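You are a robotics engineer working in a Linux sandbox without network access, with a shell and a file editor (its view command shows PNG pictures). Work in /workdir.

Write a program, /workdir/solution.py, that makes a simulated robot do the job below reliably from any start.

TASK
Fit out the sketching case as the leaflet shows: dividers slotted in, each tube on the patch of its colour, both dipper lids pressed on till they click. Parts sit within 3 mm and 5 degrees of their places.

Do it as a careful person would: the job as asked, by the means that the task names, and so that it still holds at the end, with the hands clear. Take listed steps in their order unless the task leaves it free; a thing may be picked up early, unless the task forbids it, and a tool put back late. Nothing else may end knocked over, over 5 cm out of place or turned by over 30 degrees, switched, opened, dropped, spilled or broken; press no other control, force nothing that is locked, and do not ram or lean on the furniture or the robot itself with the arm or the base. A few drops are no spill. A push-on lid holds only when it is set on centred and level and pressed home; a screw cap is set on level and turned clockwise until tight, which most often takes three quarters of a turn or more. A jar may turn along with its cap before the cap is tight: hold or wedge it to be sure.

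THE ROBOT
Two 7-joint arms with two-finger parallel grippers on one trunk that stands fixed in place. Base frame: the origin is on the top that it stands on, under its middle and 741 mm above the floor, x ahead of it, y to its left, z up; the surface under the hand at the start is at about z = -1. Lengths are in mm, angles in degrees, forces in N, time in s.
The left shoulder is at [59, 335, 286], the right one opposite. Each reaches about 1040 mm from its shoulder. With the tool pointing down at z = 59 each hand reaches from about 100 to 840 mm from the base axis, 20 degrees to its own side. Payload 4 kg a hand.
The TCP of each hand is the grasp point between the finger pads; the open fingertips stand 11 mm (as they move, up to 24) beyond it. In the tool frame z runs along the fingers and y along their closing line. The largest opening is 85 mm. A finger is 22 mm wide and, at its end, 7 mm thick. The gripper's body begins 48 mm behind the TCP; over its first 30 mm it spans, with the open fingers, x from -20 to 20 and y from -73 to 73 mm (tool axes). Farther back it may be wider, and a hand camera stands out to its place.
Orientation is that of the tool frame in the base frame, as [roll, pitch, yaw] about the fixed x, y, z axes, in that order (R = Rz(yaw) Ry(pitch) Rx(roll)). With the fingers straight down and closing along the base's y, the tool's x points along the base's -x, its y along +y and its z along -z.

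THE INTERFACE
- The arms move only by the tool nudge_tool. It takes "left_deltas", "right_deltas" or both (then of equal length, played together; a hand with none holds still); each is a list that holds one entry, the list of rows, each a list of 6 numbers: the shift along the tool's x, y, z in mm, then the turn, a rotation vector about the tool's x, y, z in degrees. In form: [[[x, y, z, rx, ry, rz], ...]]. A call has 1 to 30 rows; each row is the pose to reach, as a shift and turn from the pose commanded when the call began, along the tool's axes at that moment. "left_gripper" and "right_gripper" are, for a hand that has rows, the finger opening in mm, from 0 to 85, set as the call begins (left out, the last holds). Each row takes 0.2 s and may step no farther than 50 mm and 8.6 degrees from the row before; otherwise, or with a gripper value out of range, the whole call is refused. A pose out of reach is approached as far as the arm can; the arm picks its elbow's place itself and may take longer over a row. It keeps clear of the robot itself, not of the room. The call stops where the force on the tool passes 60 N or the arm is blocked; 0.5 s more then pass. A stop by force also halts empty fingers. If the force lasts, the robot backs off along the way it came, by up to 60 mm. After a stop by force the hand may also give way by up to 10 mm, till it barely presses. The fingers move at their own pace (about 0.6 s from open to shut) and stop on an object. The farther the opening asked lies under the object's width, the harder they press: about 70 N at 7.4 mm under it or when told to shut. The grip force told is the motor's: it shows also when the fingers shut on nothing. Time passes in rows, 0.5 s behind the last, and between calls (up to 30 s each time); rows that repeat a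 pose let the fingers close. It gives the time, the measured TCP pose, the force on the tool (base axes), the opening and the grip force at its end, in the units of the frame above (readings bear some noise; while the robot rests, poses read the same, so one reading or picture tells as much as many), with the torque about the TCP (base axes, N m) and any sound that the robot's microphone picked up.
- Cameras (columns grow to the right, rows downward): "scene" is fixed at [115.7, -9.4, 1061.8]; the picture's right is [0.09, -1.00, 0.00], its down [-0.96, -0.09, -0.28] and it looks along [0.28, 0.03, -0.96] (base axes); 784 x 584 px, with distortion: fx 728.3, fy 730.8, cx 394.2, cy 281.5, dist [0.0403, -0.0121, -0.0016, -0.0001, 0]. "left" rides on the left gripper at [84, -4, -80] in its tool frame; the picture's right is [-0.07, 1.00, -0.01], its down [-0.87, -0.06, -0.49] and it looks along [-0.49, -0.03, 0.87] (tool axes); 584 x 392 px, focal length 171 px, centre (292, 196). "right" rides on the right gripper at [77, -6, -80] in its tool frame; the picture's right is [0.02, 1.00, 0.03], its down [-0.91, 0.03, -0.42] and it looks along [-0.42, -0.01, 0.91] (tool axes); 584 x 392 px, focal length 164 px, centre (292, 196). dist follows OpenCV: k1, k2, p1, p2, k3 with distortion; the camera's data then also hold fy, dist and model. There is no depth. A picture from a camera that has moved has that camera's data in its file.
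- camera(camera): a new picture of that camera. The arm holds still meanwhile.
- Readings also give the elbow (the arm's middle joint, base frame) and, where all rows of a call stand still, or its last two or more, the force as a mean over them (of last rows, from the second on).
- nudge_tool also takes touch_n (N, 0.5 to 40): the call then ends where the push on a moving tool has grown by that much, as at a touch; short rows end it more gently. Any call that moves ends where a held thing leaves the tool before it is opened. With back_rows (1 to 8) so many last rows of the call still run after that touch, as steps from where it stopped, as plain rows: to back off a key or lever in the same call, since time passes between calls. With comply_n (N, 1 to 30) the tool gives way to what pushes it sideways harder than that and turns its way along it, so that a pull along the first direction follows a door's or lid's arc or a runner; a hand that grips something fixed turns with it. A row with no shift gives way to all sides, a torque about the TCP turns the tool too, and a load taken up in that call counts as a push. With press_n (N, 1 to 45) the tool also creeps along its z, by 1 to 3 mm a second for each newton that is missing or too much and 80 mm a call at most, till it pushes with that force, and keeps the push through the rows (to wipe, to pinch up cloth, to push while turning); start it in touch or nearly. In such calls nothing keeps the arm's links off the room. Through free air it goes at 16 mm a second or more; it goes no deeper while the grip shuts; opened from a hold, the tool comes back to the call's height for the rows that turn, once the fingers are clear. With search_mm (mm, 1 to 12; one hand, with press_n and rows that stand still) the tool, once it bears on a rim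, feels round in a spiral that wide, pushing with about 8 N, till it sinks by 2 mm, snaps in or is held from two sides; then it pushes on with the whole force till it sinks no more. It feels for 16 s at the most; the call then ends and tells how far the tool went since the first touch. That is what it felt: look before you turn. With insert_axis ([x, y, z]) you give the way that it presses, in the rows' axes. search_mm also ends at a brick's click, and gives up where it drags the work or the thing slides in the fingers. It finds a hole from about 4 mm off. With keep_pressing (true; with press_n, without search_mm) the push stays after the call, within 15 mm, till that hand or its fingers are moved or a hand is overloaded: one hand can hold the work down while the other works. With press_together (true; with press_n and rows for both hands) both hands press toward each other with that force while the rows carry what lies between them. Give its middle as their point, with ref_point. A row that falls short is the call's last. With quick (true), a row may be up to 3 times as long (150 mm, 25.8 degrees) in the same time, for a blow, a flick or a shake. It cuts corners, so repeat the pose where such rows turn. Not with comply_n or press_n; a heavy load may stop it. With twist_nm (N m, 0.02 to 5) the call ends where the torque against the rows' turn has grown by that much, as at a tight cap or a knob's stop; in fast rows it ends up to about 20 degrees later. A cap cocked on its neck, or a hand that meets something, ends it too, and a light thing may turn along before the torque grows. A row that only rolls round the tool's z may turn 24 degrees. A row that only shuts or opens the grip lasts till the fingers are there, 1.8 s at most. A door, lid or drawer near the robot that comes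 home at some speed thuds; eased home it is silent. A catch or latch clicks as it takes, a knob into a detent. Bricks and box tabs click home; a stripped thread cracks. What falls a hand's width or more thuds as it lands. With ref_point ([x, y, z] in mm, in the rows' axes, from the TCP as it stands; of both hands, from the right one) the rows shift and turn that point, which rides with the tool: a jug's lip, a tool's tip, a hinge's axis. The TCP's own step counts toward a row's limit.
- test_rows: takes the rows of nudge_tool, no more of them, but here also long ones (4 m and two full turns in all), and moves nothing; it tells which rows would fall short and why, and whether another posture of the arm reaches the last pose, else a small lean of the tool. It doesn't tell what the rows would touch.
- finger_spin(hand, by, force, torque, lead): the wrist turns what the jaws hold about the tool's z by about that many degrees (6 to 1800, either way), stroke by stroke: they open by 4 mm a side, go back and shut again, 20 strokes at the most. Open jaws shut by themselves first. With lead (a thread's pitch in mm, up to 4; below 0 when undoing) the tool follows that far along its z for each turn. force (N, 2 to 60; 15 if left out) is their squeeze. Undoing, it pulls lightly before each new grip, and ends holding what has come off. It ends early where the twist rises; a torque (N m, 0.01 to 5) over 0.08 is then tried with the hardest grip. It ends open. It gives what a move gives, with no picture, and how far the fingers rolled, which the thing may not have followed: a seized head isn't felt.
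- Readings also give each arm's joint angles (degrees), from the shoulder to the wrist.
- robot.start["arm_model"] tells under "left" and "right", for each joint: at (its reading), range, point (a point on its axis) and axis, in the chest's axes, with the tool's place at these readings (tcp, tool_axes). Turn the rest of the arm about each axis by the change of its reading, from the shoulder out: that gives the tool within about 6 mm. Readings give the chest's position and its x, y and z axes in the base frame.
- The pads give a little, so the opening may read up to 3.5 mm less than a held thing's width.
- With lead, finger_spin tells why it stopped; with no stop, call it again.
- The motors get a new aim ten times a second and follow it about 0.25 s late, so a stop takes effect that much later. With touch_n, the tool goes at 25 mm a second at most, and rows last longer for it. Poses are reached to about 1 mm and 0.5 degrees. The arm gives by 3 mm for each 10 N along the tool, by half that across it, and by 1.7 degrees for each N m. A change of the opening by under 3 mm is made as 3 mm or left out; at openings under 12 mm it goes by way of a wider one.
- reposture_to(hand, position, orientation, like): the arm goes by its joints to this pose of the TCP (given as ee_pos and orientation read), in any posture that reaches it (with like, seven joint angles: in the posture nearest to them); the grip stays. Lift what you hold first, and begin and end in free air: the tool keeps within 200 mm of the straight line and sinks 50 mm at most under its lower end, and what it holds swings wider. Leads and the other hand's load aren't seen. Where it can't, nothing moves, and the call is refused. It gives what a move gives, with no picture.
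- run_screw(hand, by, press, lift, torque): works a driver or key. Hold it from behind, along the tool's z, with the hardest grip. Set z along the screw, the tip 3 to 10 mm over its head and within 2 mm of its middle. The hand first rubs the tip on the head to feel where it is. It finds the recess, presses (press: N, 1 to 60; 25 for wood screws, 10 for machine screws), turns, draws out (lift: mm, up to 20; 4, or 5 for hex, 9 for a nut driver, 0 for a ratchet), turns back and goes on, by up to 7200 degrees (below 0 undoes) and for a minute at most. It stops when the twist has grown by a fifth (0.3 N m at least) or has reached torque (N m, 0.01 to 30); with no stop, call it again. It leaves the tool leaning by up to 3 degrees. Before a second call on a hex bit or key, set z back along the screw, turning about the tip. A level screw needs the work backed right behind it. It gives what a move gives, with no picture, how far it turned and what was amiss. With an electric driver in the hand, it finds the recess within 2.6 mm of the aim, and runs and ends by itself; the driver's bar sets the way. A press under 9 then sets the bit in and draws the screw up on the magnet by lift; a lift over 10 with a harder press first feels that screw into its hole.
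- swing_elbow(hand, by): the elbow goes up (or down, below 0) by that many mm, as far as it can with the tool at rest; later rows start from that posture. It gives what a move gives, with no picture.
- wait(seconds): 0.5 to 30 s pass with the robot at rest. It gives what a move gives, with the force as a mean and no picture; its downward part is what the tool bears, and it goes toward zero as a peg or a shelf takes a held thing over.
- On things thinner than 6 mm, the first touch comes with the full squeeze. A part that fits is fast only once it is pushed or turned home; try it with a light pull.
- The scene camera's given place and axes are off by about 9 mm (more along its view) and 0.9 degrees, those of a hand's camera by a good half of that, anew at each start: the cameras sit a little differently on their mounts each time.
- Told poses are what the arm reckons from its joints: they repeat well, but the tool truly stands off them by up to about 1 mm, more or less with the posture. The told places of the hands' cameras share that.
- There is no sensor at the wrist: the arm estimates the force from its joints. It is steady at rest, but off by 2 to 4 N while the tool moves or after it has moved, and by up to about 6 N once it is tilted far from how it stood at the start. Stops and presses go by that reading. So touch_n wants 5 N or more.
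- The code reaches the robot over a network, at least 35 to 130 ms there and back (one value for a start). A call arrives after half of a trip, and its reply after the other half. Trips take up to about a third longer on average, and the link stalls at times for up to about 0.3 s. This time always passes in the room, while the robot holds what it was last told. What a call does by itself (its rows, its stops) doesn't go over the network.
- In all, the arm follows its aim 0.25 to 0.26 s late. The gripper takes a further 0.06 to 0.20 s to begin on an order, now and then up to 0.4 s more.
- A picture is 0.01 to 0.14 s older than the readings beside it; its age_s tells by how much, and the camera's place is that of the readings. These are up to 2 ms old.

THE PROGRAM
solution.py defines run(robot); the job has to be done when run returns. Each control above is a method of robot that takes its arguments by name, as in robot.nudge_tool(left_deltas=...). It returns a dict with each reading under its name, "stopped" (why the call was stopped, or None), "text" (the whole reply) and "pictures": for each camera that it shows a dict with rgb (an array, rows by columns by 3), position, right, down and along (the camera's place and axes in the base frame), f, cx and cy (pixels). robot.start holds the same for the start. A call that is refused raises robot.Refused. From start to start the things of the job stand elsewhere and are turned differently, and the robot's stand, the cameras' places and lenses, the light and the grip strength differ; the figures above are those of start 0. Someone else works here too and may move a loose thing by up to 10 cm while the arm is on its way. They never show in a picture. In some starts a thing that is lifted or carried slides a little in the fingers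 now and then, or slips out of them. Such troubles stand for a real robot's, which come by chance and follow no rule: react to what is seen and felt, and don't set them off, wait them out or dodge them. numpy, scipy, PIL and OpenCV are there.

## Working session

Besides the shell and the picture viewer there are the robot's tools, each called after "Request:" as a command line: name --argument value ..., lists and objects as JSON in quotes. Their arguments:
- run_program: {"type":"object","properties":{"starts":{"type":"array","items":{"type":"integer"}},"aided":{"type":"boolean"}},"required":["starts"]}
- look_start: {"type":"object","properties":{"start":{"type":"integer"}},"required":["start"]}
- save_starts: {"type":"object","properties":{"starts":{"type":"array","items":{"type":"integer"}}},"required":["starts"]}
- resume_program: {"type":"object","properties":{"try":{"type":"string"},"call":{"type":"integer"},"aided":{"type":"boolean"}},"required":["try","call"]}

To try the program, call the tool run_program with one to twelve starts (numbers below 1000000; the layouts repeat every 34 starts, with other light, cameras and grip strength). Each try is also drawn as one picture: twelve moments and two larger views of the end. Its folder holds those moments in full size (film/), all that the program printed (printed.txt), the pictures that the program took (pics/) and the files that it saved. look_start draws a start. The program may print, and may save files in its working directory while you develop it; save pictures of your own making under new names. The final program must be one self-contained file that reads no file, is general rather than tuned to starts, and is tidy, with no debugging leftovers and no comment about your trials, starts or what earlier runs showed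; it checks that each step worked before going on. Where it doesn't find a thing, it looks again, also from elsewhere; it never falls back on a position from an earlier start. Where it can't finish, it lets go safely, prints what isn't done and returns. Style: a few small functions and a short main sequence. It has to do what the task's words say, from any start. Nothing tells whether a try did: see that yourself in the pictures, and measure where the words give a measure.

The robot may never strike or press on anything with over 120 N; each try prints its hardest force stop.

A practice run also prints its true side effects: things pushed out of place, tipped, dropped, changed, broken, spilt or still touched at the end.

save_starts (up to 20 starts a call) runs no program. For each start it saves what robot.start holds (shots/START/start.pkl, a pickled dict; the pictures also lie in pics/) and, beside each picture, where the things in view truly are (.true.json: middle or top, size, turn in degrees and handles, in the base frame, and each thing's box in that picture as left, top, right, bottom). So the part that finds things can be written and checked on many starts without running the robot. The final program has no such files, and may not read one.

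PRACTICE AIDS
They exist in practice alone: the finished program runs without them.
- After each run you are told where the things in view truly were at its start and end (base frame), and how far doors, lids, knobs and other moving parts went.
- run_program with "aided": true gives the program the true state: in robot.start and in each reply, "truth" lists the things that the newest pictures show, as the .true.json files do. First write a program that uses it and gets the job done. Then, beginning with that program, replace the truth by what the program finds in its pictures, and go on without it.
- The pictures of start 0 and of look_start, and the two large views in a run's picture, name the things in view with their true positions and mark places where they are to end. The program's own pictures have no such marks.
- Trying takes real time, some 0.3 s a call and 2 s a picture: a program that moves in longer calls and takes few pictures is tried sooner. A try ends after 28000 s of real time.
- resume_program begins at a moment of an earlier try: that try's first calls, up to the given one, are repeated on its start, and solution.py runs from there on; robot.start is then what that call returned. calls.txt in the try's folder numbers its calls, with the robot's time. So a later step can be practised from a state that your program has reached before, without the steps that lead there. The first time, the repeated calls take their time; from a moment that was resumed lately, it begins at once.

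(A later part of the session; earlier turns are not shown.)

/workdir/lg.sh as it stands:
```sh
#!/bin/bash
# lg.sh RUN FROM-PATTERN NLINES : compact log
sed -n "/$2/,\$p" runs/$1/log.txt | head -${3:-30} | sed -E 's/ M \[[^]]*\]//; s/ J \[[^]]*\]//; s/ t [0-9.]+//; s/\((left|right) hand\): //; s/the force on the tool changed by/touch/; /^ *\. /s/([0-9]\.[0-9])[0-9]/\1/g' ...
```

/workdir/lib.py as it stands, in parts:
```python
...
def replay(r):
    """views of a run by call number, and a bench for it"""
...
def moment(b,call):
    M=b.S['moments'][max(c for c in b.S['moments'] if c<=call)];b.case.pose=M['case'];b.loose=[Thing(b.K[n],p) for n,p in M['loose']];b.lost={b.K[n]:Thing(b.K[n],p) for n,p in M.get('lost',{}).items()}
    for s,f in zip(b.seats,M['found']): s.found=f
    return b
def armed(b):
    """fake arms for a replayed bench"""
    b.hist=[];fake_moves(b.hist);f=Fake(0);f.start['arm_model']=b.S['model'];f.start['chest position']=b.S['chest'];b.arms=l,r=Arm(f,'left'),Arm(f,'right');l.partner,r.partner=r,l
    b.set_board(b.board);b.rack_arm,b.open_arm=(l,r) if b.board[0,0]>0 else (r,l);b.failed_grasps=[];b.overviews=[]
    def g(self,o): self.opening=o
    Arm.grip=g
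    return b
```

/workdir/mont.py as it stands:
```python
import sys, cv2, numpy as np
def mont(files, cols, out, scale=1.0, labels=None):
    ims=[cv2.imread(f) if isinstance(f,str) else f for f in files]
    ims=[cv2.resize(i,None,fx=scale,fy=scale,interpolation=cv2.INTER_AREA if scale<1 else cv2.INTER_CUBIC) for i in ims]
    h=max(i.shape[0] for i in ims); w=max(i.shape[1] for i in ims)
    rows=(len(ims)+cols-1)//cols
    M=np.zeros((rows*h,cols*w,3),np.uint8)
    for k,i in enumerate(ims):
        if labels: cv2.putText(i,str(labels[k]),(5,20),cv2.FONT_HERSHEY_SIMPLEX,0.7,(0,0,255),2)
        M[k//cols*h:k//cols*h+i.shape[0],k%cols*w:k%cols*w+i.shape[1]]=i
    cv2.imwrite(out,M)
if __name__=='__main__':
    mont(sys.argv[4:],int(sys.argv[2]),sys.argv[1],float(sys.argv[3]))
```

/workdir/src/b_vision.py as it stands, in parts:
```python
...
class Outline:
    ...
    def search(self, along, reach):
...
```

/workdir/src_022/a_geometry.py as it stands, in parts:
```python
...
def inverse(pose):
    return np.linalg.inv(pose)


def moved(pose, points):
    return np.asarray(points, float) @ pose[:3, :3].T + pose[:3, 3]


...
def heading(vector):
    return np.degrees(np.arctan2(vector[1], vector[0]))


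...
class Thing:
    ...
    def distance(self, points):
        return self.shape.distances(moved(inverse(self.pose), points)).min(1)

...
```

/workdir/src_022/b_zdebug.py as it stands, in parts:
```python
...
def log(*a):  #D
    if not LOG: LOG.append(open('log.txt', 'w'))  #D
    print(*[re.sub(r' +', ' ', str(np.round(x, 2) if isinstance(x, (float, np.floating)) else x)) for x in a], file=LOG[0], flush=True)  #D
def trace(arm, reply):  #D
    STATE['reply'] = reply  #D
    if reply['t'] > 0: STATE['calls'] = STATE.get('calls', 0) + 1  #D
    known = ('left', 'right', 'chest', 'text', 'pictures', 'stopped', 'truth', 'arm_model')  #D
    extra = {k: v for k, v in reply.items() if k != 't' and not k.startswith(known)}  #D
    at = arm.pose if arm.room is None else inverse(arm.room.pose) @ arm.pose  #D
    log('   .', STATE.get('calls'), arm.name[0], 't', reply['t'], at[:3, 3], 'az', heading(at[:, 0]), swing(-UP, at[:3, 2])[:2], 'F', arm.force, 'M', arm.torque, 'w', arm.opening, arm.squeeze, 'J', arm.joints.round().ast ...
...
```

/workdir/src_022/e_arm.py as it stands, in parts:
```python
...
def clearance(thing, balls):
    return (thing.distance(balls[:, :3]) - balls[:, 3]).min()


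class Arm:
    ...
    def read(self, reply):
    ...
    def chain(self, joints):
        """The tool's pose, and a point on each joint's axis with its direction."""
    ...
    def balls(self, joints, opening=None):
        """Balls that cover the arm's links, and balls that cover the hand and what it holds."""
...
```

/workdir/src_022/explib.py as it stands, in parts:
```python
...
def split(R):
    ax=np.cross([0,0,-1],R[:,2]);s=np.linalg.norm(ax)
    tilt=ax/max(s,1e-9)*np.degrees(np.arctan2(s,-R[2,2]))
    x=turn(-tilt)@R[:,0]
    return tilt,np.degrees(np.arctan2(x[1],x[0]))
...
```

```bash
cd /workdir && sed -i "s/'truth', 'arm_model')/'truth', 'arm_model', 'stops so')/" src/b_zdebug.py && sed -i "s|s/ t \[0-9.\]+//;|s/ t [0-9.]+//; s/.stops so far[^}]*//;|" lg.sh; ./lg.sh 022_start10 " \. 817 " 11 200; echo; ./lg.sh 022_start23 " \. 387 " 14 190; echo;  ./lg.sh 022_start23 " \. 765 " 14 170
```

```text
 . 817 picture
seen brush [-166. 292.4 10.4] yaw 91.6 tilt [ -1.1 -35. ] support 0.48 moved [ 1.21 -2.91 2.09 0.12 -1.65 0.6 ] [0.27 0.48] last 0.47 2
 . 818 l [-118.5 280.1 75.3] az -89.7 [-2.9 40. ] F [-1.3 -0.2 0. ] w 19.7 0.1  
 . 819 l [-117.2 310.9 74.6] az -88.4 [-3.0 40.0] F [-0.1 -0.1 1.1] w 19.7 0.1  
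 . 820 l [-130.9 309.0 52.9] az -88.5 [-3.1 39.6] F [-2.2 -1.2 -0.1] w 19.7 0.0  
 . 821 l [-152.9 308. 26.2] az -88.5 [-2.9 40.1] F [-1.9 0.2 0.9] w 19.7 0.1  
 . 822 l [-149.4 308.7 28.9] az -88.7 [-2.9 39.9] F [ 1.9 -1. 3. ] w 0.0 6.1 stopped in row 1 the force on the tool passed its limit at 60 N (the readings are from after the stop); the commanded pose 
gripped brush -8.84 6.1
 . 823 l [-150.8 307.9 38.0] az -88.6 [-3.0 40.0] F [-2.3 -0.7 1. ] w 4.1 0.1 stopped in row 3 the held thing left the tool; the commanded pose is now the measured one {}
TROUBLE brush stopped in row 3 the held thing left the tool; the commanded pose is now the measured one
 . 824 l [-150.5 308.0 85.2] az -88.6 [-3.0 39.9] F [-2.1 -1.3 -1.4] w 4.1 0.0  {}

 . 387 r [ 183.9 -379.7 75.4 ] az 44.0 [-0.9 9.3] F [-0.8 -1.2 0.3] w 46.1 0.1  
 . 388 r [ 184.0 -380.6 166.2 ] az 44.0 [-0.8 9.2] F [-1. -1.2 -0.4] w 46.1 0.1  
 . 389 r [ 197.6 -358.5 164.7 ] az -131.5 [-1.9 -0.1] F [-1.2 -0.5 0.3] w 46.1 0.1  
 . 390 r [ 197.5 -358.0 74.6 ] az -131.5 [-1.9 -0.0] F [-0.5 -1.4 -0.4] w 46.1 0.1  
 . 391 r [ 198.8 -359.3 43.6 ] az -132.0 [-1.6 -0.6] F [-0.1 -0.9 0.9] w 46.1 0.1  
 . 392 r [ 198.5 -359.7 8.4 ] az -131.5 [-1.5 -0.5] F [-2. -0.9 -0.5] w 46.1 0.1  
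 . 393 r [ 198.9 -359.4 8.7 ] az -131.5 [-2.0 -0.4] F [-1.1 -1.1 0.1] w 30.4 20.2  
gripped red tube 0.63 20.2
 . 394 r [ 198.2 -359.4 21.5 ] az -131.5 [-1.9 -0.5] F [-1.7 -0.7 -1.7] w 30.4 20.4  
 . 395 r [ 198.2 -360.0 80.1 ] az -131.5 [-1.9 -0.5] F [-1.7 -1.4 -0.1] w 25.6 0.0 stopped in row 4 the held thing left the tool; the commanded pose is now the measured one 
TROUBLE red tube stopped in row 4 the held thing left the tool; the commanded pose is now the measured one
 . 396 r [ 198.5 -360.2 85.1 ] az -131.5 [-1.9 -0.5] F [-0.7 0.6 -1.3] w 25.9 0.0  {'heard': 'thud, thud'}
 . 397 picture
hold [ 0. 0.03 -0.01 0. 0.01 0.02] 0.0 slid [-6.65 0.01 -0.83 0. 10.33 0. ] 0.0 w -3.87 0.0

 . 765 r [-180.7 -52.3 88.1 ] az 59.9 [ 0.4 -0.2] F [-0.3 -1.5 0.3] w 57.6 0.1  
 . 766 picture
seen tape [-180.3 -51.9 4.8] yaw 0.0 tilt [-0.1 0.1] support 0.68 moved [-0.14 -0.22 0.18 -0.42 0.5 0. ] [0.68 0.69] last 0.66 3
 . 767 r [-180.0 -52. 68.4 ] az 60.0 [-0.2 0.0] F [-1.1 -0.1 -0.1] w 57.6 0.1  
 . 768 r [-180.7 -51.8 33.1 ] az 60.0 [-0.2 0.0] F [-0.7 0.1 0.8] w 57.6 0.0  
 . 769 r [-180.7 -51.7 33.2 ] az 60.0 [-0.1 -0.0] F [-0.6 0.2 1.1] w 39.6 4.2  
gripped tape -1.44 4.2
 . 770 r [-180.8 -51.7 45.1 ] az 60.0 [-0.1 -0.0] F [-1.1 -0.3 -0.4] w 39.6 3.8  
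 . 771 r [-180.6 -51.7 93.6 ] az 60.0 [-0.1 -0.0] F [-0.8 0.2 -0.6] w 39.6 3.1  
 . 772 picture
hold [ 0.04 -0.04 -0.22 -0.01 0.38 -0. ] 0.78 slid [ 0.26 -0.03 -0.53 -0.01 0.66 -0. ] 0.78 w -1.44 3.1
TROUBLE tape it is not in the fingers
==== retry call 772 cpu 273.79
 . 773 r [ 0.2 -500.7 340.3 ] az 0.2 [0.1 0.2] F [ 0. -1. -0.3] w 39.6 4.1  
```

```bash
cd /workdir && python3 - <<'EOF'
import glob,re,collections
for k in ('long divider','short divider','dipper','lid','soap','tape','sponge','brush'):
    out=[]
    for f in sorted(glob.glob('runs/022*/log.txt')):
        m=re.search(r'gripped %s (\S+) (\S+)'%k,open(f).read());out.append('%.1f/%.0f'%(float(m[1]),float(m[2])) if m else '-')
    print(k,' '.join(out))
EOF
grep -v -E "^ *\. |^(case|truehold|hold|found|plan|gripped| not)" runs/022_start32/log.txt | sed -n '/==== lid/,$p' | grep -v "^seen.*last 0.[5-9]" | cut -c1-170 | head -32
```

```text
long divider 0.0/73 -0.2/76 -0.1/44 -0.1/79 0.1/40 0.1/79 0.1/35 -0.0/47 -0.1/78 -0.1/18 -0.0/59 -0.1/83
short divider 0.0/74 -0.2/76 -0.1/43 -0.1/79 0.1/40 - 0.1/35 -0.0/47 -0.1/79 -0.1/18 -0.0/59 -0.1/83
dipper -0.1/21 -0.7/15 -1.5/18 -0.1/16 -0.4/18 - -1.2/18 -1.8/20 -0.3/19 0.1/6 -0.3/24 -0.2/18
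lid 0.2/22 0.0/24 -0.1/18 -0.3/19 0.1/17 - 0.2/18 -0.7/19 -0.5/21 0.5/20 0.3/24 0.3/18
soap -0.2/17 -0.5/16 -0.4/18 -0.2/20 -0.6/16 - -0.2/18 -0.6/19 0.0/17 -0.1/6 -0.2/22 0.4/24
tape -1.1/17 0.1/23 -0.6/17 0.0/24 -1.0/17 - 0.0/18 -0.3/18 -0.9/12 -1.4/4 -1.1/18 -0.1/24
sponge -4.7/1 -6.7/2 -4.5/2 -3.9/1 -4.4/1 - -6.3/1 -4.3/1 -4.9/1 -5.8/2 -4.0/1 -4.0/0
brush -0.1/29 0.4/33 0.4/20 0.1/35 0.1/29 - 0.3/24 0.8/21 0.5/32 0.4/7 0.2/42 0.1/60
==== lid call 632 cpu 218.88
down lid [0.25 0.23 2.09 0.06 0.05 0.1 ] short 2.09
SEAT lid [-0.13 -0.46 1.81 0.26 0.06 0. ] support 0.48 [0.48 0.51]
SEAT lid [-0.48 1.49 0.24 0.11 0.01 0. ] support 0.47 [0.47 0.47]
==== lid call 675 cpu 224.46
SECOND [] [ -2.25 0.02 -5.29 -0.01 -26.63 -0.03] 0.44
sway 0 [ 1.23 0.64 -4.36 0.2 0.28 0.01]
sway 1 [ 0.29 0.71 -2.82 0.2 0.28 0.01]
down lid [ 0.36 1.12 0.79 -0.28 0.28 0.13] short 0.74
SEAT lid [-3. 2.87 -0.27 0.07 -0.02 -0. ] support 0.28 [0.28 0.31]
TROUBLE lid it is not in its seat
==== retry call 711 cpu 228.44
changes [169.]
examined [-125. -325.5 33. ] [717, 719, 721, 723] lid [-130.7 -339.1 18. ] yaw -31.6 tilt [ 77.7 -47.7] support 0.18 None
examined [-32. 55.5 33. ] [727, 729, 731, 733] lid [-28.6 57.5 35.2] yaw -140.6 tilt [164.3 1.1] support 0.56 None
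felt lid -32.34
TROUBLE lid it lies otherwise than it did
==== retry call 745 cpu 266.57
TROUBLE lid neither hand can take it
==== retry call 748 cpu 275.48
TROUBLE lid neither hand can take it
==== retry call 750 cpu 284.07
TROUBLE lid neither hand can take it
==== retry call 752 cpu 293.01
TROUBLE lid neither hand can take it
==== retry call 754 cpu 302.11
TROUBLE lid neither hand can take it
==== retry call 756 cpu 310.88
TROUBLE lid neither hand can take it
==== retry call 758 cpu 319.94
==== soap call 758 cpu 319.95
down soap [ 0.98 0.02 10.39 0.13 -0.06 0.21] short -0.07
```

```bash
cd /workdir && ./lg.sh 022_start32 "==== lid call 675" 70 150 | grep -v -E "^ \. (67[5-9]|68[0-4]|70[6-9]) " | head -48
```

```text
==== lid call 675 cpu 224.46
plan right 56.86 59.44 tilt 14.73
plan left 0.11 59.44 tilt 0.29
seen lid [-147.7 -309.4 0.3] yaw -0.0 tilt [-0.1 -0.1] support 0.67 moved [ 0.09 -0.12 0.31 -0.23 0.15 -0. ] [0.67 0.69] last 0.6 2
 . 685 l [-147.6 -309.9 18.9] az -74.8 [-0.1 0.0] F [ 0. -0.4 -0.2] w 59.1 0.1  
 . 686 l [-147.6 -309.9 19.0] az -74.8 [-0.1 0.0] F [ 0. -0.4 -0.1] w 42.8 17.9  
gripped lid -0.64 17.9
 . 687 l [-148.0 -310.2 30.7] az -74.8 [-0.1 0.0] F [-0.4 0.3 -0.2] w 42.8 18.5  
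 . 688 l [-147.7 -310.2 80.5] az -74.8 [-0.1 0.0] F [-1.6 2.8 2.1] w 42.8 18.0  
 . 689 picture
hold [ 0.16 -0.03 0. -0.1 -1.1 -0. ] 0.66 slid [ 1. -0.04 -0.97 -0.07 -2.36 -0.01] 0.68 w -0.64 18.0
 . 690 l [-165.5 53.8 75.0] az -74.9 [-0.9 0.0] F [ 1.4 0.3 -0.1] w 42.8 17.9  
 . 691 l [-25.6 53.6 74.9] az -74.9 [-0.8 0.1] F [ 0.6 0.5 -0.6] w 42.8 18.1  
 . 692 picture
case [ 0.39 0.18 0.18 0. -0.01 -0.06] support 0.55
hold [-0.25 -0. -0.04 -0.02 -0.07 0. ] 0.27 slid [ -2.25 0.02 -5.29 -0.01 -26.63 -0.03] 0.44 w -0.64 18.1
SECOND [] [ -2.25 0.02 -5.29 -0.01 -26.63 -0.03] 0.44
 . 693 l [-29.3 66.1 63.4] az -74.8 [-26.9 -7.2] F [-0.4 1.2 0.1] w 42.8 18.1  
 . 694 picture
case [ 0.15 -0.47 0.05 0.01 -0. -0.03] support 0.49
hold [ 0.04 -0.08 -0.2 0. 0. -0. ] 0.33 slid [ 3.57 -0.05 -3. -0. -1.99 -0. ] 0.43 w -0.64 18.1
 . 695 l [-30.0 66.3 56.9] az -74.9 [-26.9 -7.2] F [0.2 1.4 0.6] w 42.8 22.0 stopped in row 2 touch  
sway 0 [ 1.23 0.64 -4.36 0.2 0.28 0.01]
 . 696 l [-30.8 66.4 55.4] az -75.0 [-26.9 -7.2] F [0.5 2.1 4.5] w 42.8 22.5  
 . 697 l [-30.9 66.3 55.4] az -75.0 [-26.9 -7.2] F [0.4 2. 4.5] w 42.8 22.1  
 . 698 l [-29.8 66.4 57.4] az -74.9 [-26.9 -7.3] F [-1. 1.3 1. ] w 42.8 22.4  
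 . 699 l [-30.1 66.4 55.1] az -74.9 [-26.9 -7.2] F [-1.8 2.1 1.8] w 42.8 22.1 stopped in row 3 touch  
sway 1 [ 0.29 0.71 -2.82 0.2 0.28 0.01]
 . 700 l [-31.0 66.8 52.8] az -74.9 [-26.9 -7.3] F [-0.7 2.5 3.6] w 42.8 22.3  
 . 701 l [-31.2 66.8 52.8] az -75.0 [-26.9 -7.2] F [-0.2 1.7 2.6] w 42.8 22.7  
 . 702 l [-30.4 65.6 54.8] az -74.9 [-26.9 -7.3] F [1.2 1.8 0.2] w 42.8 22.3  
 . 703 l [-30.5 65.7 53.2] az -74.9 [-26.9 -7.3] F [1.4 1.5 2.5] w 42.8 22.6  
down lid [ 0.36 1.12 0.79 -0.28 0.28 0.13] short 0.74
 . 704 l [-30.5 65.7 53.1] az -74.9 [-26.9 -7.3] F [1.3 1.3 0.9] w 59.9 0.0  
 . 705 l [-30.2 65.9 85.2] az -74.9 [-26.9 -7.3] F [-0.8 2.2 -0.9] w 59.9 0.1  
 . 710 l [-99.6 75.3 95.2] az -75.0 [-0. 0.] F [-0.9 0.6 -0.2] w 59.9 0.0  
 . 711 picture
case [-0.31 0.4 -0.34 0. 0.01 0.07] support 0.48
SEAT lid [-3. 2.87 -0.27 0.07 -0.02 -0. ] support 0.28 [0.28 0.31]
TROUBLE lid it is not in its seat
==== retry call 711 cpu 228.44
 . 712 l [ 0.0 325.3 339.8] az -0.0 [-0.2 -0.2] F [-0.9 3.8 0.3] w 59.9 0.1  
 . 713 picture
 . 714 picture
changes [169.]
 . 715 r [ 0.0 -499.8 340.1] az 0.0 [0.1 0. ] F [-0.8 0. -0.4] w 85.1 0.1  
 . 716 r [-150.7 -428.3 133.3] az 123.7 [0.2 0.0] F [ 0.4 -0.8 0.8] w 85.1 0.2  
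 . 717 picture
```

```bash
cd /workdir && python3 - <<'EOF'
from lib import *
b=replay('022_start32');ns=[689,692,694]
ims=[(b.V[n].rgb*b.V[n].lens.balance*1.4).clip(0,255).astype(np.uint8)[160:290,230:370,::-1].copy() for n in ns]
mont(ims,3,'v/s.png',3,ns)
EOF
```

```text
(no output)
```

View /workdir/v/s.png

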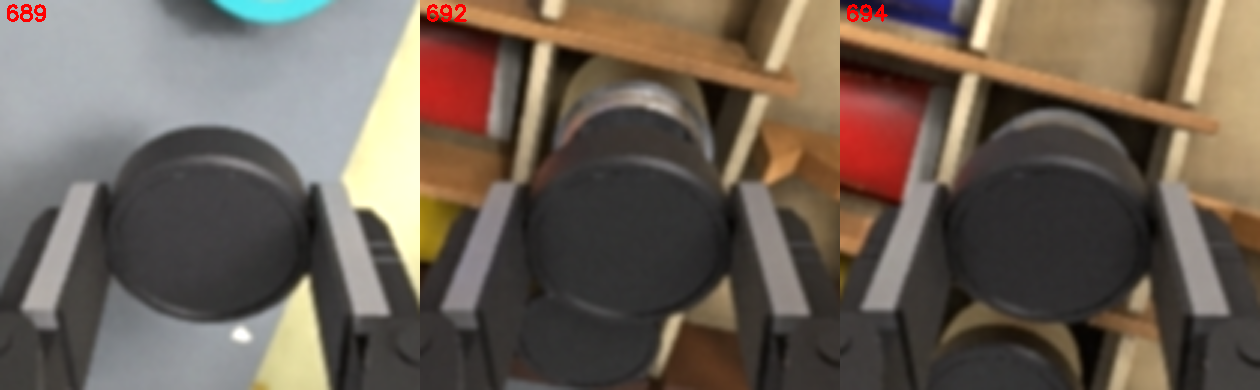

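```bash
cd /workdir && python3 - <<'EOF'
import glob,re,numpy as np
for f in sorted(glob.glob('runs/02[0-2]*/log.txt')+glob.glob('runs/01[789]*/log.txt')):
    L=open(f).read().splitlines();out=[]
    n=0
    for i,l in enumerate(L):
        m=re.match(r' *\. (\d+)',l)
        if m: n=int(m[1])
        if l.startswith('gripped'): name=l.split()[1]+l.split()[2][:1];first=None;sab=False
        if 'SABOT' in l: sab=True
        m=re.match(r'hold \[(.*)\] (\S+) slid \[(.*)\] (\S+) w (\S+) (\S+)',l)
        if m and float(m[6])>.5:
            t=re.match(r'truehold .*\[(.*)\]',L[i+1]);t=t and np.array(t[1].split(),float)
            if t is not None and first is None: first=t
            if float(m[2])<.75*float(m[4]) or t is not None and (abs(t-first).max()>2.6 or abs(t[0])>2.6): out.append('%d %s %s/%s %s'%(n,name,m[2],m[4],None if t is None else t.round()))
        if 'TROUBLE' in l and ('left the tool' in l) and not sab: out.append('%d SLIP %s'%(n,name))
    print(f.split('/')[1],'; '.join(out)[:330])
EOF
```

```text
017_start1 
017_start20 76 SLIP longd
017_start26 
017_start8 
018_start1 518 lid0 0.61/0.82 None; 564 lid0 0.59/0.87 None; 592 lid- 0.51/0.74 None; 621 lid- 0.53/0.74 None; 625 lid- 0.58/0.82 None
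018_start12 533 lid0 0.58/0.88 None; 596 SLIP lid0; 654 lid0 0.53/0.82 None; 657 lid0 0.31/0.44 None; 720 lid0 0.48/0.82 None; 786 lid- 0.49/0.68 None; 788 lid- 0.42/0.56 None; 805 lid- 0.43/0.62 None; 823 lid- 0.43/0.81 None; 849 lid0 0.5/0.81 None; 914 lid0 0.47/0.81 None; 979 lid0 0.5/0.82 None; 1043 lid0 0.51/0.81 None; 1063 lid0 0.23/0
018_start26 150 SLIP shortd; 151 shortd 0.04/0.06 [-8.  1. 61.]
018_start3 79 longd 0.42/0.56 [-1. -0.  2.]; 617 sponge- 0.27/0.42 [-0.  0.  2.]; 619 sponge- 0.45/0.74 [-3. -1.  4.]
018_start5 519 lid0 0.5/0.68 None; 556 lid0 0.57/0.82 None; 577 lid0 0.28/0.6 None; 622 lid0 0.5/0.81 None
018_start8 
019_start1 139 shortd 0.05/0.07 [ 1. 10. 39.]; 236 shortd 0.4/0.59 [ 0. -0. -0.]; 247 shortd 0.09/0.09 [ 6.  3. 70.]; 308 whitet 0.0/0.32 [ 7. -0. 31.]; 545 dipper- 0.08/0.44 [-7.  0. 29.]; 575 dipper- 0.06/0.26 [-1. -0. 53.]; 605 dipper- 0.06/0.24 [-1. -1. 52.]; 642 dipper1 0.86/0.87 [ 3. -0. -6.]; 653 dipper1 0.07/0.11 [ 44.   5. -38.]; 
019_start15 200 shortd 0.36/0.57 [ 1. -1. 12.]; 209 shortd 0.51/0.66 [ 2. -1.  2.]; 211 shortd 0.51/0.61 [2. 0. 2.]; 1125 lid0 0.25/0.5 None
019_start26 284 SLIP greent; 375 SLIP bluet; 721 SLIP tape-
019_start3 114 longd 0.41/0.47 [ 7.  8. 42.]; 535 dipper- 0.15/0.27 [ 8. -3. 30.]; 652 lid- 0.04/0.14 None; 708 lid0 0.0/0.28 None; 819 lid0 0.09/0.16 None; 873 lid0 0.28/0.4 None; 962 soap0 0.0/0.07 None; 1062 sponge- 0.55/0.82 [-0. -1.  3.]; 1073 sponge- 0.68/0.64 [-3. -0.  1.]; 1075 sponge- 0.69/0.73 [-1. -1.  0.]; 1104 brush0 0.01/0.05
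020_start15 
021_start15 
022_start1 162 shortd 0.46/0.65 [ 1. -0. -1.]; 188 shortd 0.42/0.6 [ 1. -0.  0.]; 228 shortd 0.44/0.63 [ 0. -0. -1.]; 243 shortd 0.31/0.47 [ 1. -1. 47.]; 292 shortd 0.3/0.48 [-1. -1. -1.]; 408 bluet 0.05/0.16 [ 1. -2. 35.]; 593 dipper- 0.1/0.27 [ 3.  3. 58.]; 630 dipper- 0.14/0.19 [-20.   6.  54.]; 703 dipper- 0.65/0.65 [ 0. -1. -0.]; 705 
022_start10 224 shortd 0.47/0.63 [2. 0. 3.]; 253 SLIP whitet; 254 whitet 0.01/0.09 [-2. -7. 58.]; 353 bluet 0.38/0.53 [-1.  2. -2.]; 724 sponge- 0.56/0.76 [0. 1. 2.]; 756 brush0 0.31/0.42 [1. 1. 2.]; 780 SLIP brush-; 823 SLIP brush-
022_start12 571 lid- 0.47/0.63 None; 792 brush0 0.29/0.41 [ 1. -0.  1.]
022_start14 1435 brush0 0.28/0.39 [-6.  0. -2.]
022_start15 185 shortd 0.28/0.52 [ 1.  1. 12.]; 194 shortd 0.55/0.61 [ 1. -1.  0.]; 196 shortd 0.59/0.59 [ 0. -1.  0.]; 400 SLIP yellowt; 535 lid0 0.44/0.61 None; 579 lid0 0.24/0.45 None; 623 SLIP soap-
022_start19 78 SLIP longd; 79 longd 0.27/0.55 [-0.  3. 49.]
022_start2 
022_start20 728 lid- 0.43/0.63 None
022_start21 494 lid- 0.63/0.85 None
022_start23 332 bluet 0.58/0.6 [-3. -1. -2.]; 395 SLIP redt; 969 SLIP brush0
022_start32 134 SLIP shortd; 136 shortd 0.04/0.09 [-17.   2.  39.]; 692 lid- 0.27/0.44 None
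022_start5 161 shortd 0.5/0.72 [ 0. -1.  9.]; 169 shortd 0.63/0.79 [ 1. -1. -0.]; 171 shortd 0.72/0.82 [ 2. -0. -0.]; 186 shortd 0.63/0.79 [ 2. -1.  0.]; 197 shortd 0.39/0.41 [-1. -1. 51.]; 317 shortd 0.27/0.34 [10. -1. 46.]; 406 shortd 0.26/0.32 [ -8. -13.  53.]; 1011 shortd 0.71/0.74 [6. 1. 1.]; 1013 shortd 0.69/0.74 [6. 1. 0.]; 1028 sho
```

```bash
cd /workdir && ./lg.sh 022_start15 " \. 179 " 32 150 | grep -v picture | cut -c1-150; echo; ./lg.sh 022_start19 " \. 74 " 30 170 | grep -v picture
```

```text
seen short divider [ 30.8 339.7 14.4] yaw 180.0 tilt [0.3 0. ] support 0.84 moved [-0.46 0.37 0.38 0.13 -0.03 0.07] [0.1 0.84] last 0.84 2
 . 180 l [ 24.4 339.3 66.3] az 0.0 [0.5 0.2] F [-1.2 0.9 -0.8] w 20.0 0.0  
 . 181 l [ 24.4 339.6 31.4] az 0.0 [ 0.3 -0.2] F [-0.8 0.8 1.1] w 20.0 0.0  
 . 182 l [ 24.4 339.5 31.5] az 0.0 [ 0.3 -0.2] F [-0.6 0.5 1.4] w 4.0 40.1  
gripped short divider 0.05 40.1
 . 183 l [ 24.2 339.4 43.4] az 0.0 [ 0.3 -0.2] F [-0.6 -0.4 -0.9] w 4.0 39.8  
 . 184 l [ 24.8 340.2 84.0] az 0.0 [ 0.4 -0.2] F [ 0.6 -0.6 -0.4] w 4.0 39.0  
hold [-0. 0.57 -0.02 -0.11 0.03 0.04] 0.28 slid [ 0.96 0.65 -7.42 -0.13 2.65 -0.01] 0.52 w 0.05 39.0
truehold short divider [ 0.93 0.67 11.68] tilt 1 0.4
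 . 186 r [ 51.0 224.5 195.0] az -79.8 [54.0 9.5] F [-0.2 -1.5 1. ] w 85.2 0.0  
 . 188 r [-11.1 142.4 165.1] az 64.6 [ 11.9 -11.7] F [ 0.5 -0.7 -2.3] w 85.2 0.0  
 . 189 r [-59.4 265.2 194.7] az -139.8 [ 35.3 -42.2] F [ 0. -1.4 -0.1] w 85.2 0.1  
 . 191 r [ -0.1 59.6 170.0] az 90.0 [ 0. -0.2] F [ 0.9 -0.9 -0.6] w 85.2 0.0  
 . 192 r [ -0.6 -500.2 340.1] az -0.2 [-0. -0.1] F [ 1.9 -0.5 -0.4] w 85.2 0.0  
SECOND [187, 190] [ -0.08 0.63 -11.39 -0.15 -0.01 0. ] 0.74
truehold short divider [0.9 0.03 0.29] tilt 1 0.55
 . 193 l [32.7 26.4 90.0] az -179.9 [-0. 0.2] F [-0.7 1.8 0.1] w 4.0 40.8  
case [ 0.27 0.04 -0.15 -0.01 -0.01 0.01] support 0.56
hold [-0.06 -0.33 -0.07 0.07 0.16 0.23] 0.55 slid [ 5.17 -0.38 -3.65 0.08 -0.36 0.25] 0.61 w 0.05 40.8
truehold short divider [ 0.71 -1.27 0.29] tilt 0 0.15
 . 195 l [33.5 27.1 77.0] az 179.6 [0. 0.2] F [-1. 1.5 0.1] w 4.0 40.0  
case [-0.12 -0.08 0. -0. -0.01 -0. ] support 0.55
hold [-0.02 -0.09 -0.01 0.02 0.06 0. ] 0.59 slid [-2.35 -0.12 -1.91 0.01 -2.11 0.01] 0.59 w 0.05 40.0
truehold short divider [ 0.45 -0.69 0.22] tilt 0 0.15
 . 197 l [32.9 27.6 40.1] az -179.9 [-0. 0.3] F [-2. 1.4 -1.3] w 4.0 40.4  
down short divider [-0.36 0.45 -0.21 -0. 0.2 0.23] short -0.23

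 . 74 r [ 28.0 178.8 66.1] az -179.9 [-0.4 -0. ] F [-2.1 0.6 -0.3] w 20.4 0.0  
 . 75 r [ 29.2 176.5 30.8] az -179.9 [-0.4 -0. ] F [0. 1.6 1. ] w 20.4 0.1  
 . 76 r [ 29.0 177.2 31.6] az -179.7 [-0.8 0.2] F [-0.4 -1.1 0.8] w 4.0 79.0  
gripped long divider 0.09 79.0
 . 77 r [ 28.7 176.6 43.4] az -179.9 [-0.9 0.2] F [-0.9 0.4 -1.2] w 4.0 78.2  
 . 78 r [ 28.9 176.6 83.9] az -179.9 [-0.9 0.2] F [-0.5 1. -2.2] w 0.0 59.6 stopped in row 4 the held thing left the tool; the commanded pose is now the measured one 
TROUBLE long divider stopped in row 4 the held thing left the tool; the commanded pose is now the measured one
hold [-0.06 0.09 -0. -0.03 -0. -0.21] 0.27 slid [ 3.8 -0.06 12.87 0.03 -8.25 -0.03] 0.55 w -3.91 59.6
truehold long divider [-0.45 3.25 49.07] tilt 13 0.9
==== retry call 79 cpu 84.13
 . 80 r [ -0.3 325.1 340.1] az -179.8 [-0. 0.2] F [-0.5 1.4 -1.3] w 0.0 59.8  
changes [63.]
```

```bash
cd /workdir && grep -E "^(TROUBLE|SABOT|examined|====|felt|HANDOVER)" runs/022_start5/log.txt | sed -E 's/\[[0-9, ]+\] //; s/; the commanded.*//' | cut -c1-150 | sed -n '4,62p'
```

```text
==== short divider call 147 cpu 92.13
SABOTAGE short divider [ 34.08 -27.6 93.19]
TROUBLE short divider dropped on purpose
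==== retry call 197 cpu 99.55
examined [ 23.5 -24. 7. ] short divider [ 26.5 -27.5 13.8] yaw 0.3 tilt [150.6 -98.4] support 0.52 true [-1. 1. -2.] tilt 0
examined [ 22. -39. -6.] short divider [ 26.8 -33.5 12.7] yaw -0.6 tilt [153.6 -11.9] support 0.41 true [-1. 7. -1.] tilt 0
examined [ 31. 298.5 7. ] short divider [ 20.5 294.3 10.7] yaw -180.0 tilt [-47.5 -0.2] support 0.04 true [ 5. 46. 3.] tilt 0
examined [ 30.67 298.24 14.15] short divider [ 8.8 292.9 14.8] yaw -0.0 tilt [-36.7 -0.3] support 0.06 true [17. 49. -1.] tilt 0
HANDOVER 1 [-0.43 0.29 1.59 0.35 -0.13 0. ] 0.68
SABOTAGE short divider [ 22.57 -27.46 81.31]
TROUBLE short divider dropped on purpose
==== retry call 317 cpu 169.96
examined [ 22. -18. 20.] short divider [ 17. -28. 23.5] yaw -0.4 tilt [ 0.8 -173.7] support 0.67 true [-0. 0. -2.] tilt 174
TROUBLE short divider stopped (left hand): the arm was blocked (upper arm on something outside)
==== retry call 353 cpu 209.41
examined [-278. 148.5 -6. ] short divider [-282.7 151.5 -6.9] yaw 155.5 tilt [-80.3 36.4] support 0.70 true [-1. 1. -2.] tilt 88
HANDOVER 2 [-1.12 0.74 1.41 -0.76 -0.33 0.1 ] 0.72
SABOTAGE short divider [ 1.68 -26.46 94.26]
TROUBLE short divider dropped on purpose
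==== retry call 406 cpu 236.96
examined [-270.5 279. 33. ] short divider [-266.7 266. 29.8] yaw -173.4 tilt [-121.6 -7.4] support 0.03 true [288. 103. -16.] tilt 0
examined [-14. -28.5 20. ] short divider [-16.4 -26.2 27.4] yaw -56.1 tilt [ 49. -72.9] support 0.70 true [-1. 1. -2.] tilt 90
TROUBLE short divider it is not in the fingers
==== retry call 439 cpu 272.88
examined [-273.5 217.5 33. ] short divider [-269.7 221. 47.3] yaw -161.3 tilt [-174.1 -27.5] support 0.01 true [287. 148. -34.] tilt 0
examined [-16.47 -25.78 28.05] short divider [-16. -25.7 28.1] yaw -56.4 tilt [ 49.2 -74.1] support 0.70 true [-1. 0. -2.] tilt 90
TROUBLE short divider it is not in the fingers
==== retry call 482 cpu 315.42
examined [-11. -6. 20.] short divider [-15.7 -13.3 13. ] yaw 125.5 tilt [-4.6 6.6] support 0.34 true [ -1. -14. 13.] tilt 90
examined [-8. 6. 33.] short divider [-10.2 1.3 31.8] yaw -54.6 tilt [ 67.1 -94.3] support 0.21 true [ -5. -29. -6.] tilt 90
examined [-23. -21. -6.] short divider [-17.6 -27.5 27.5] yaw -54.8 tilt [ 51. -72.1] support 0.64 true [-1. 0. -2.] tilt 90
TROUBLE short divider it is not in the fingers
==== retry call 528 cpu 361.13
examined [ -6.5 -37.5 33. ] short divider [-17.1 -27.1 27.6] yaw -54.9 tilt [ 50.7 -72.2] support 0.71 true [-0. 1. -2.] tilt 90
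TROUBLE short divider it is not in the fingers
==== retry call 555 cpu 386.89
==== short divider call 555 cpu 386.9
examined [ -6.5 -15. 20. ] short divider [-19.2 -28.4 27.8] yaw -54.5 tilt [ 51.2 -71.8] support 0.72 true [-0. 0. -2.] tilt 90
TROUBLE short divider it is not in the fingers
==== retry call 583 cpu 412.68
examined [-30.5 -13.5 -6. ] short divider [-19.5 -22.4 26.9] yaw -57.1 tilt [ 48.9 -75.5] support 0.41 true [ 3. -4. -1.] tilt 90
examined [ 4. 51. 7.] short divider [ 5.7 43.7 10. ] yaw -88.2 tilt [ -5.9 160. ] support 0.07 true [-16. -72. 16.] tilt 90
examined [-11. -9. 20.] short divider [-16.1 -27.2 27.7] yaw -57.1 tilt [ 48.4 -74.9] support 0.70 true [-1. 1. -2.] tilt 90
TROUBLE short divider it is not in the fingers
==== retry call 630 cpu 455.96
examined [ 1. -13.5 33. ] short divider [ -4.2 -19.4 27.6] yaw -62.7 tilt [ 40.1 -77.8] support 0.70 true [-0. 1. -2.] tilt 90
TROUBLE short divider it is not in the fingers
==== retry call 657 cpu 481.07
examined [ 8.5 -12. 20. ] short divider [ -4.6 -20.2 27.7] yaw -60.3 tilt [ 43.5 -76.3] support 0.70 true [-1. 1. -2.] tilt 90
TROUBLE short divider it is not in the fingers
==== retry call 683 cpu 503.97
examined [-39.5 52.5 33. ] short divider [-47.2 49.3 12.4] yaw 89.9 tilt [ 0.3 -15. ] support 0.32 true [ 49. -65. 13.] tilt 90
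examined [-51.5 33. -6. ] short divider [-53.2 33.2 6.1] yaw 90.2 tilt [ 0. 12.8] support 0.05 true [ 54. -49. 20.] tilt 90
examined [-62. 40.5 -6. ] short divider [-56.2 41. 16. ] yaw -90.4 tilt [ 1.5 162. ] support 0.29 true [ 58. -56. 10.] tilt 90
examined [ -4.73 -20.11 27.83] short divider [ -4.1 -20.5 27.6] yaw -60.3 tilt [ 43.9 -77. ] support 0.72 true [-0. -0. -2.] tilt 90
TROUBLE short divider it is not in the fingers
==== retry call 739 cpu 557.49
examined [175. 99. -6.] short divider [172.5 104.6 -0.1] yaw -70.8 tilt [-31.8 70.2] support 0.00 true [-164. -142. 26.] tilt 90
examined [106. 43.5 33. ] short divider [115.6 38.9 -6.4] yaw -89.9 tilt [ -3.9 169.6] support 0.75 true [-114. -71. 32.] tilt 90
```

```bash
cd /workdir && ./lg.sh 022_start5 " \. 430 " 16 150 | grep -v picture; grep -E "^ *\. (34[6-9]|35[0-2]) " runs/022_start5/log.txt | grep -v picture | sed -E 's/ M \[[^]]*\]//; s/ t [0-9.]+//; s/([0-9]\.[0-9])[0-9]/\1/g' | cut -c1-200;  grep -E "^(TROUBLE|SABOT|examined|====|felt|HANDOVER)" runs/022_start5/log.txt | sed -n '/==== white tube/,$p' | grep -v -E "retry|support 0.[0-2]" | sed -E 's/\[[0-9, ]+\] //; s/; the commanded.*//; s/examined \[[^]]*\]/ex/' | cut -c1-150 | uniq | head -50
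```

```text
 . 431 r [ 7.5 -56.5 105.3] az 124.0 [-1.4 1.5] F [-0.3 -0.5 -0.3] w 38.8 0.1  {'hardest press of base, trunk or arm so far': '54 N', }
seen short divider [-16.5 -25.8 28. ] yaw -56.0 tilt [ 49.4 -73.2] support 0.71 moved [-0.37 0.62 -0.15 0.44 0.09 0.14] [0.17 0.71] last 0.75 3
 . 433 r [ 6.7 -57.3 85.6] az 124.0 [-0.9 1.2] F [-0.4 -1. 0. ] w 38.8 0.1  {'hardest press of base, trunk or arm so far': '54 N', }
 . 434 r [ 5.9 -57.7 50.6] az 124.0 [-1.3 1.4] F [-0.7 -0.5 1.2] w 38.8 0.1  {'hardest press of base, trunk or arm so far': '54 N', }
 . 435 r [ 5.8 -57.0 51.9] az 124.0 [-1.4 1.0] F [-0.5 -1.2 2.8] w 13.6 0.1  {'hardest press of base, trunk or arm so far': '54 N', }
gripped short divider -9.45 0.1
 . 436 r [ 6.0 -57.5 63.1] az 124.0 [-1.5 1.1] F [-0.8 0.1 -0.3] w 13.6 0.0  {'hardest press of base, trunk or arm so far': '54 N', }
 . 437 r [ 5.3 -58.0 81.6] az 124.0 [-1.5 1.1] F [0.4 0.2 0.5] w 13.6 0.0  {'hardest press of base, trunk or arm so far': '54 N', }
hold [-0.02 -0.02 0.13 0. 0.27 -0. ] 0.06 slid [ -1.76 -12.42 0.15 -0. -0.21 2.24] 0.46 w -9.45 0.0
truehold short divider [ 1.46 1.42 32.05] tilt 90 88.2
TROUBLE short divider it is not in the fingers
 . 439 r [ 5.7 -57.4 85.2] az 124.0 [-1.5 1.1] F [ 1.5 -0.1 -0.3] w 13.6 0.2  {'hardest press of base, trunk or arm so far': '54 N', }
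==== retry call 439 cpu 272.88
 . 346 l [ 0.0 324.7 340.1] az -0.2 [-0. -0.1] F [0.8 0.1 0.8] w 19.9 0.0 J [-4 4 4 95 0 81 3]  
 . 347 l [ 5.0 114.2 158.1] az 140.7 [-66.4 53.0] F [ 1.1 -2. 0.1] w 19.9 0.1 J [ -10 64 0 86 -49 106 -104] stopped (left hand): the arm was blocked (upper arm on something outside); the commanded pos
 . 349 l [ 0.1 324.5 340.2] az 0.1 [-0.1 -0. ] F [ 0.4 -1. -0.1] w 19.9 0.1 J [-11 4 -2 95 0 82 2]  {'hardest press of base, trunk or arm so far': '54 N', 'stops so far': 1}
 . 350 r [ 158.2 -172.7 417.3] az -48.8 [ 25.7 -71.9] F [ 0.7 -0.6 -1.4] w 3.8 82.9 J [-19 10 -44 123 -2 -27 -22]  {'hardest press of base, trunk or arm so far': '54 N', 'stops so far': 1}
 . 351 r [-262.1 158.3 154.6] az 147.4 [41.0 18.8 ] F [ 2.3 0.7 -1.1] w 3.8 82.5 J [ 37 35 -30 116 -70 24 149]  {'hardest press of base, trunk or arm so far': '54 N', 'stops so far': 1}
 . 352 r [-261.8 157.6 100.1] az 147.3 [40.9 18.5] F [1.2 1.3 0.4] w 3.8 82.0 J [ 31 46 -40 118 -82 12 168] stopped in row 2 (right hand): the force on the tool changed by  {'hardest press of base, tr
==== white tube call 1509 cpu 821.95
==== green tube call 1551 cpu 826.33
SABOTAGE green tube [ -28.11 -300.02 87.98]
TROUBLE green tube dropped on purpose
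ex green tube [ -31.7 -287.8 4.4] yaw -44.0 tilt [-4.9 -7.3] support 0.63 true [ 1. -0. 2.] tilt 7
==== blue tube call 1624 cpu 864.11
==== red tube call 1653 cpu 866.72
TROUBLE red tube stopped (right hand): the held thing left the tool
ex red tube [ 94.9 -225.6 9.4] yaw -26.5 tilt [ 47. -21.1] support 0.70 true [-0. -3. 0.] tilt 53
TROUBLE red tube it needs a better grip
ex red tube [ -39.4 -338.5 4.6] yaw -89.8 tilt [169.3 -24.5] support 0.72 true [ 0. -0. 2.] tilt 7
==== yellow tube call 1764 cpu 939.82
==== dipper call 1807 cpu 946.03
==== dipper call 1837 cpu 948.87
SABOTAGE dipper [-21.92 33.43 95.69]
TROUBLE dipper dropped on purpose
ex dipper [ 152.3 -373. -0.6] yaw -178.0 tilt [54.7 0.2] support 0.31 true [-218. 388. 25.] tilt 39
ex dipper [ 153.8 -373.4 0.8] yaw 172.8 tilt [59.1 0.2] support 0.33 true [-219. 388. 24.] tilt 39
TROUBLE dipper it is no longer there
ex dipper [-26.3 108.4 16.4] yaw -10.6 tilt [-0.6 0.6] support 0.65 true [-1. 1. 0.] tilt 0
TROUBLE dipper neither hand can take it
==== lid call 1942 cpu 1043.3
SABOTAGE lid [-49.75 110.37 79.21]
TROUBLE lid dropped on purpose
ex lid [-51.7 118. 36.4] yaw -88.0 tilt [ 13.8 172.9] support 0.55 None
felt lid -2.01
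SABOTAGE lid [-45.79 115.71 80.78]
TROUBLE lid dropped on purpose
ex lid [-81.8 102.6 5.3] yaw 141.9 tilt [-105. 146.1] support 0.68 None
==== soap call 2079 cpu 1100.12
==== tape call 2108 cpu 1111.09
TROUBLE tape it needs a better grip
ex tape [ 8.9 -337.6 7. ] yaw -103.3 tilt [-178.4 21.6] support 0.70 None
SABOTAGE tape [-26.55 -55.24 93.51]
TROUBLE tape dropped on purpose
ex tape [-25. -62. 38.1] yaw -171.5 tilt [-134.7 -19.4] support 0.72 None
TROUBLE tape it does not go down into its seat
ex tape [ -1.3 -338.9 7.4] yaw -42.2 tilt [-73.4 164. ] support 0.68 None
SABOTAGE tape [ -3.57 -279.33 93.32]
TROUBLE tape dropped on purpose
ex tape [ -3.7 -278.6 7.3] yaw 130.9 tilt [-179.6 2.4] support 0.74 None
SABOTAGE tape [-26.91 -55.14 92.91]
TROUBLE tape dropped on purpose
ex tape [-22.7 -59.1 32.5] yaw -1.8 tilt [40.1 3.2] support 0.73 None
SABOTAGE tape [-30.98 -56.13 94.47]
TROUBLE tape dropped on purpose
ex tape [-29.1 -57.5 25.7] yaw 23.4 tilt [51. 3.8] support 0.66 None
TROUBLE tape stopped in row 4 (right hand): the held thing left the tool
ex tape [-29.4 -57.9 25.5] yaw 59.5 tilt [-129.6 5.8] support 0.70 None
TROUBLE tape the fingers met something
```

```bash
cd /workdir && grep -E "^ *\. 347 " runs/022_start5/log.txt | cut -c150-520; sed -n '/ \. 340 /,/ \. 347 /p' runs/022_start5/log.txt | grep -v picture | sed -E 's/ M \[[^]]*\]//; s/ t [0-9.]+//; s/([0-9]\.[0-9])[0-9]/\1/g' | cut -c1-130; python3 - <<'EOF'
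from lib import *
b=armed(moment(replay('022_start5'),340));l,r=b.arms
r.joints=np.array([-19,10,-44,123,-2,-27,-22.])
q=np.array([-10,64,0,86,-49,106,-104.]);links,hand=l.balls(q)
print(b.board[:3,3],heading(b.board[:,0]),clearance(l.room,links),(l.room.distance(links[:,:3])-links[:,3]).round(),moved(inverse(b.board),l.chain(q)[1]).round())
# least wall clearance of links seen in all runs without a stop
import re
for r in sorted(glob.glob('runs/022*')):
    b=armed(replay(r.split('/')[1]));c=[]
    for m in re.finditer(r' \. (\d+) ([lr]) t .* J \[(.*?)\]',open(r+'/log.txt').read()):
        a=b.arms[m[2]=='r'];L=a.balls(np.array(m[3].split(),float))[0];d=a.room.distance(L[:,:3])-L[:,3];c.append((round(d.min()),int(d.argmin()),int(m[1])))
    print(r[9:],sorted(c)[:4])
EOF
```

```text
ed (left hand): the arm was blocked (upper arm on something outside); the commanded pose is now the measured one {'the left upper arm leant on something, up to 60 N': '', 'hardest press of base, trunk or arm so far': '54 N', 'stops so far': 1}
 . 340 r [ 58.0 -29.0 37.9] az -0.5 [0.2 6.5 ] F [ 0.8 -0.4 1.1] w 3.8 82.6 J [ 37 53 -2 74 -3 59 -32]  
gripped short divider -0.1 82.6
 . 341 r [ 57.8 -29.4 50.1] az -0.5 [0.2 6.5 ] F [ 0.1 -0.1 -0.2] w 3.8 82.2 J [ 37 52 -2 74 -3 60 -32]  
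 . 342 r [ 57.6 -29.3 90.5] az -0.5 [0.2 6.5 ] F [-0.3 0.1 -0.7] w 3.8 82.7 J [ 37 48 -2 72 -3 65 -32]  
hold [ 0.1 -0.0 0.1 -0.1 0.0 -0.1] 0.6 slid [ 2.1 -0.0 -1.7 -0.1 3.1 -0.1] 0.7 w -0.1 82.7
truehold short divider [ 0.5 -1.0 1.6] tilt 174 173.7
 . 344 r [ 20.7 161.3 270.9] az -12.0 [ 59.1 -30.0] F [ 0.3 -0.7 -1.5] w 3.8 82.5 J [ 15 38 -46 113 4 -24 -31]  
 . 345 r [-39.8 -0.2 99.4] az -35.3 [ 73.6 -52.2] F [ 1.6 -0.3 -1.1] w 3.8 82.4 J [ -5 97 -37 139 49 -89 -25]  
 . 346 l [ 0.0 324.7 340.1] az -0.2 [-0. -0.1] F [0.8 0.1 0.8] w 19.9 0.0 J [-4 4 4 95 0 81 3]  
 . 347 l [ 5.0 114.2 158.1] az 140.7 [-66.4 53.0] F [ 1.1 -2. 0.1] w 19.9 0.1 J [ -10 64 0 86 -49 106 -104] stopped (left hand): t
[426.44  53.99   9.36] 5.6744197353236245 31.648230021471804 [46. 43. 40. 37. 34. 32. 33. 33. 33. 34. 34. 34.] [[-337.  311.  148.]
 [-338.  316.  277.]
 [-150.  337.  369.]
 [  39.  345.  461.]
 [ 144.  346.  280.]
 [ 197.  350.  189.]
 [  92.  220.  176.]]
start1 [(26, 11, 223), (27, 11, 227), (30, 11, 57), (32, 11, 224)]
start10 [(20, 11, 220), (21, 11, 842), (23, 11, 219), (24, 11, 216)]
start12 [(25, 11, 58), (26, 11, 208), (26, 11, 211), (27, 11, 209)]
start14 [(25, 11, 56), (25, 11, 978), (26, 11, 212), (27, 11, 213)]
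start15 [(26, 11, 56), (28, 11, 730), (34, 5, 728), (38, 0, 181)]
start19 [(9, 0, 50), (16, 0, 2), (18, 0, 14), (18, 0, 48)]
start2 [(28, 11, 761), (29, 11, 57), (37, 11, 758), (42, 11, 193)]
start20 [(22, 5, 937), (29, 11, 58), (29, 11, 435), (36, 5, 935)]
start21 [(23, 11, 59), (27, 11, 214), (27, 11, 215), (29, 11, 212)]
start23 [(25, 11, 511), (26, 11, 896), (27, 11, 59), (28, 11, 980)]
start32 [(19, 5, 705), (23, 5, 701), (24, 5, 693), (24, 5, 695)]
start5 [(18, 5, 1086), (18, 5, 1426), (19, 5, 1256), (22, 5, 2654)]
```

```bash
cd /workdir && ls runs/022_start5 runs/022_start5/film | head -30; grep -E "^ *\. (1086|1426|1256|2654) " runs/022_start5/log.txt | grep -o "J \[[^]]*\]"; grep -E "^ *\. (705) " runs/022_start32/log.txt | grep -o "J \[[^]]*\]"; sed -n '347,348p' runs/022_start5/calls.txt | cut -c1-400; python3 - <<'EOF'
import cv2,glob
from mont import mont
fs=sorted(glob.glob('runs/022_start5/film/*'));ims=[cv2.resize(cv2.imread(f),(520,388)) for f in [fs[0],fs[-1]]+[glob.glob(f'shots/{n}/pics/*scene.png')[0] for n in (5,2,3,10)]]
mont(ims,3,'v/s.png',1)
EOF
```

```text
runs/022_start5:
calls.txt
film
film.png
log.txt
pics
printed.txt
solution.py
state.pkl

runs/022_start5/film:
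00_0s.png
01_100s.png
02_331s.png
03_635s.png
04_1121s.png
05_1727s.png
06_2362s.png
07_3580s.png
08_4179s.png
09_4879s.png
10_5997s.png
11_6786s.png
J [-43 10 -37 141 12 31 90]
J [-42 10 -35 141 11 32 92]
J [-43 10 -37 141 11 31 91]
J [-25 16 -36 141 21 27 64]
J [ -6 33 -40 130 -11 5 62]
347 744.9 s reposture_to
348 745.1 s camera
```

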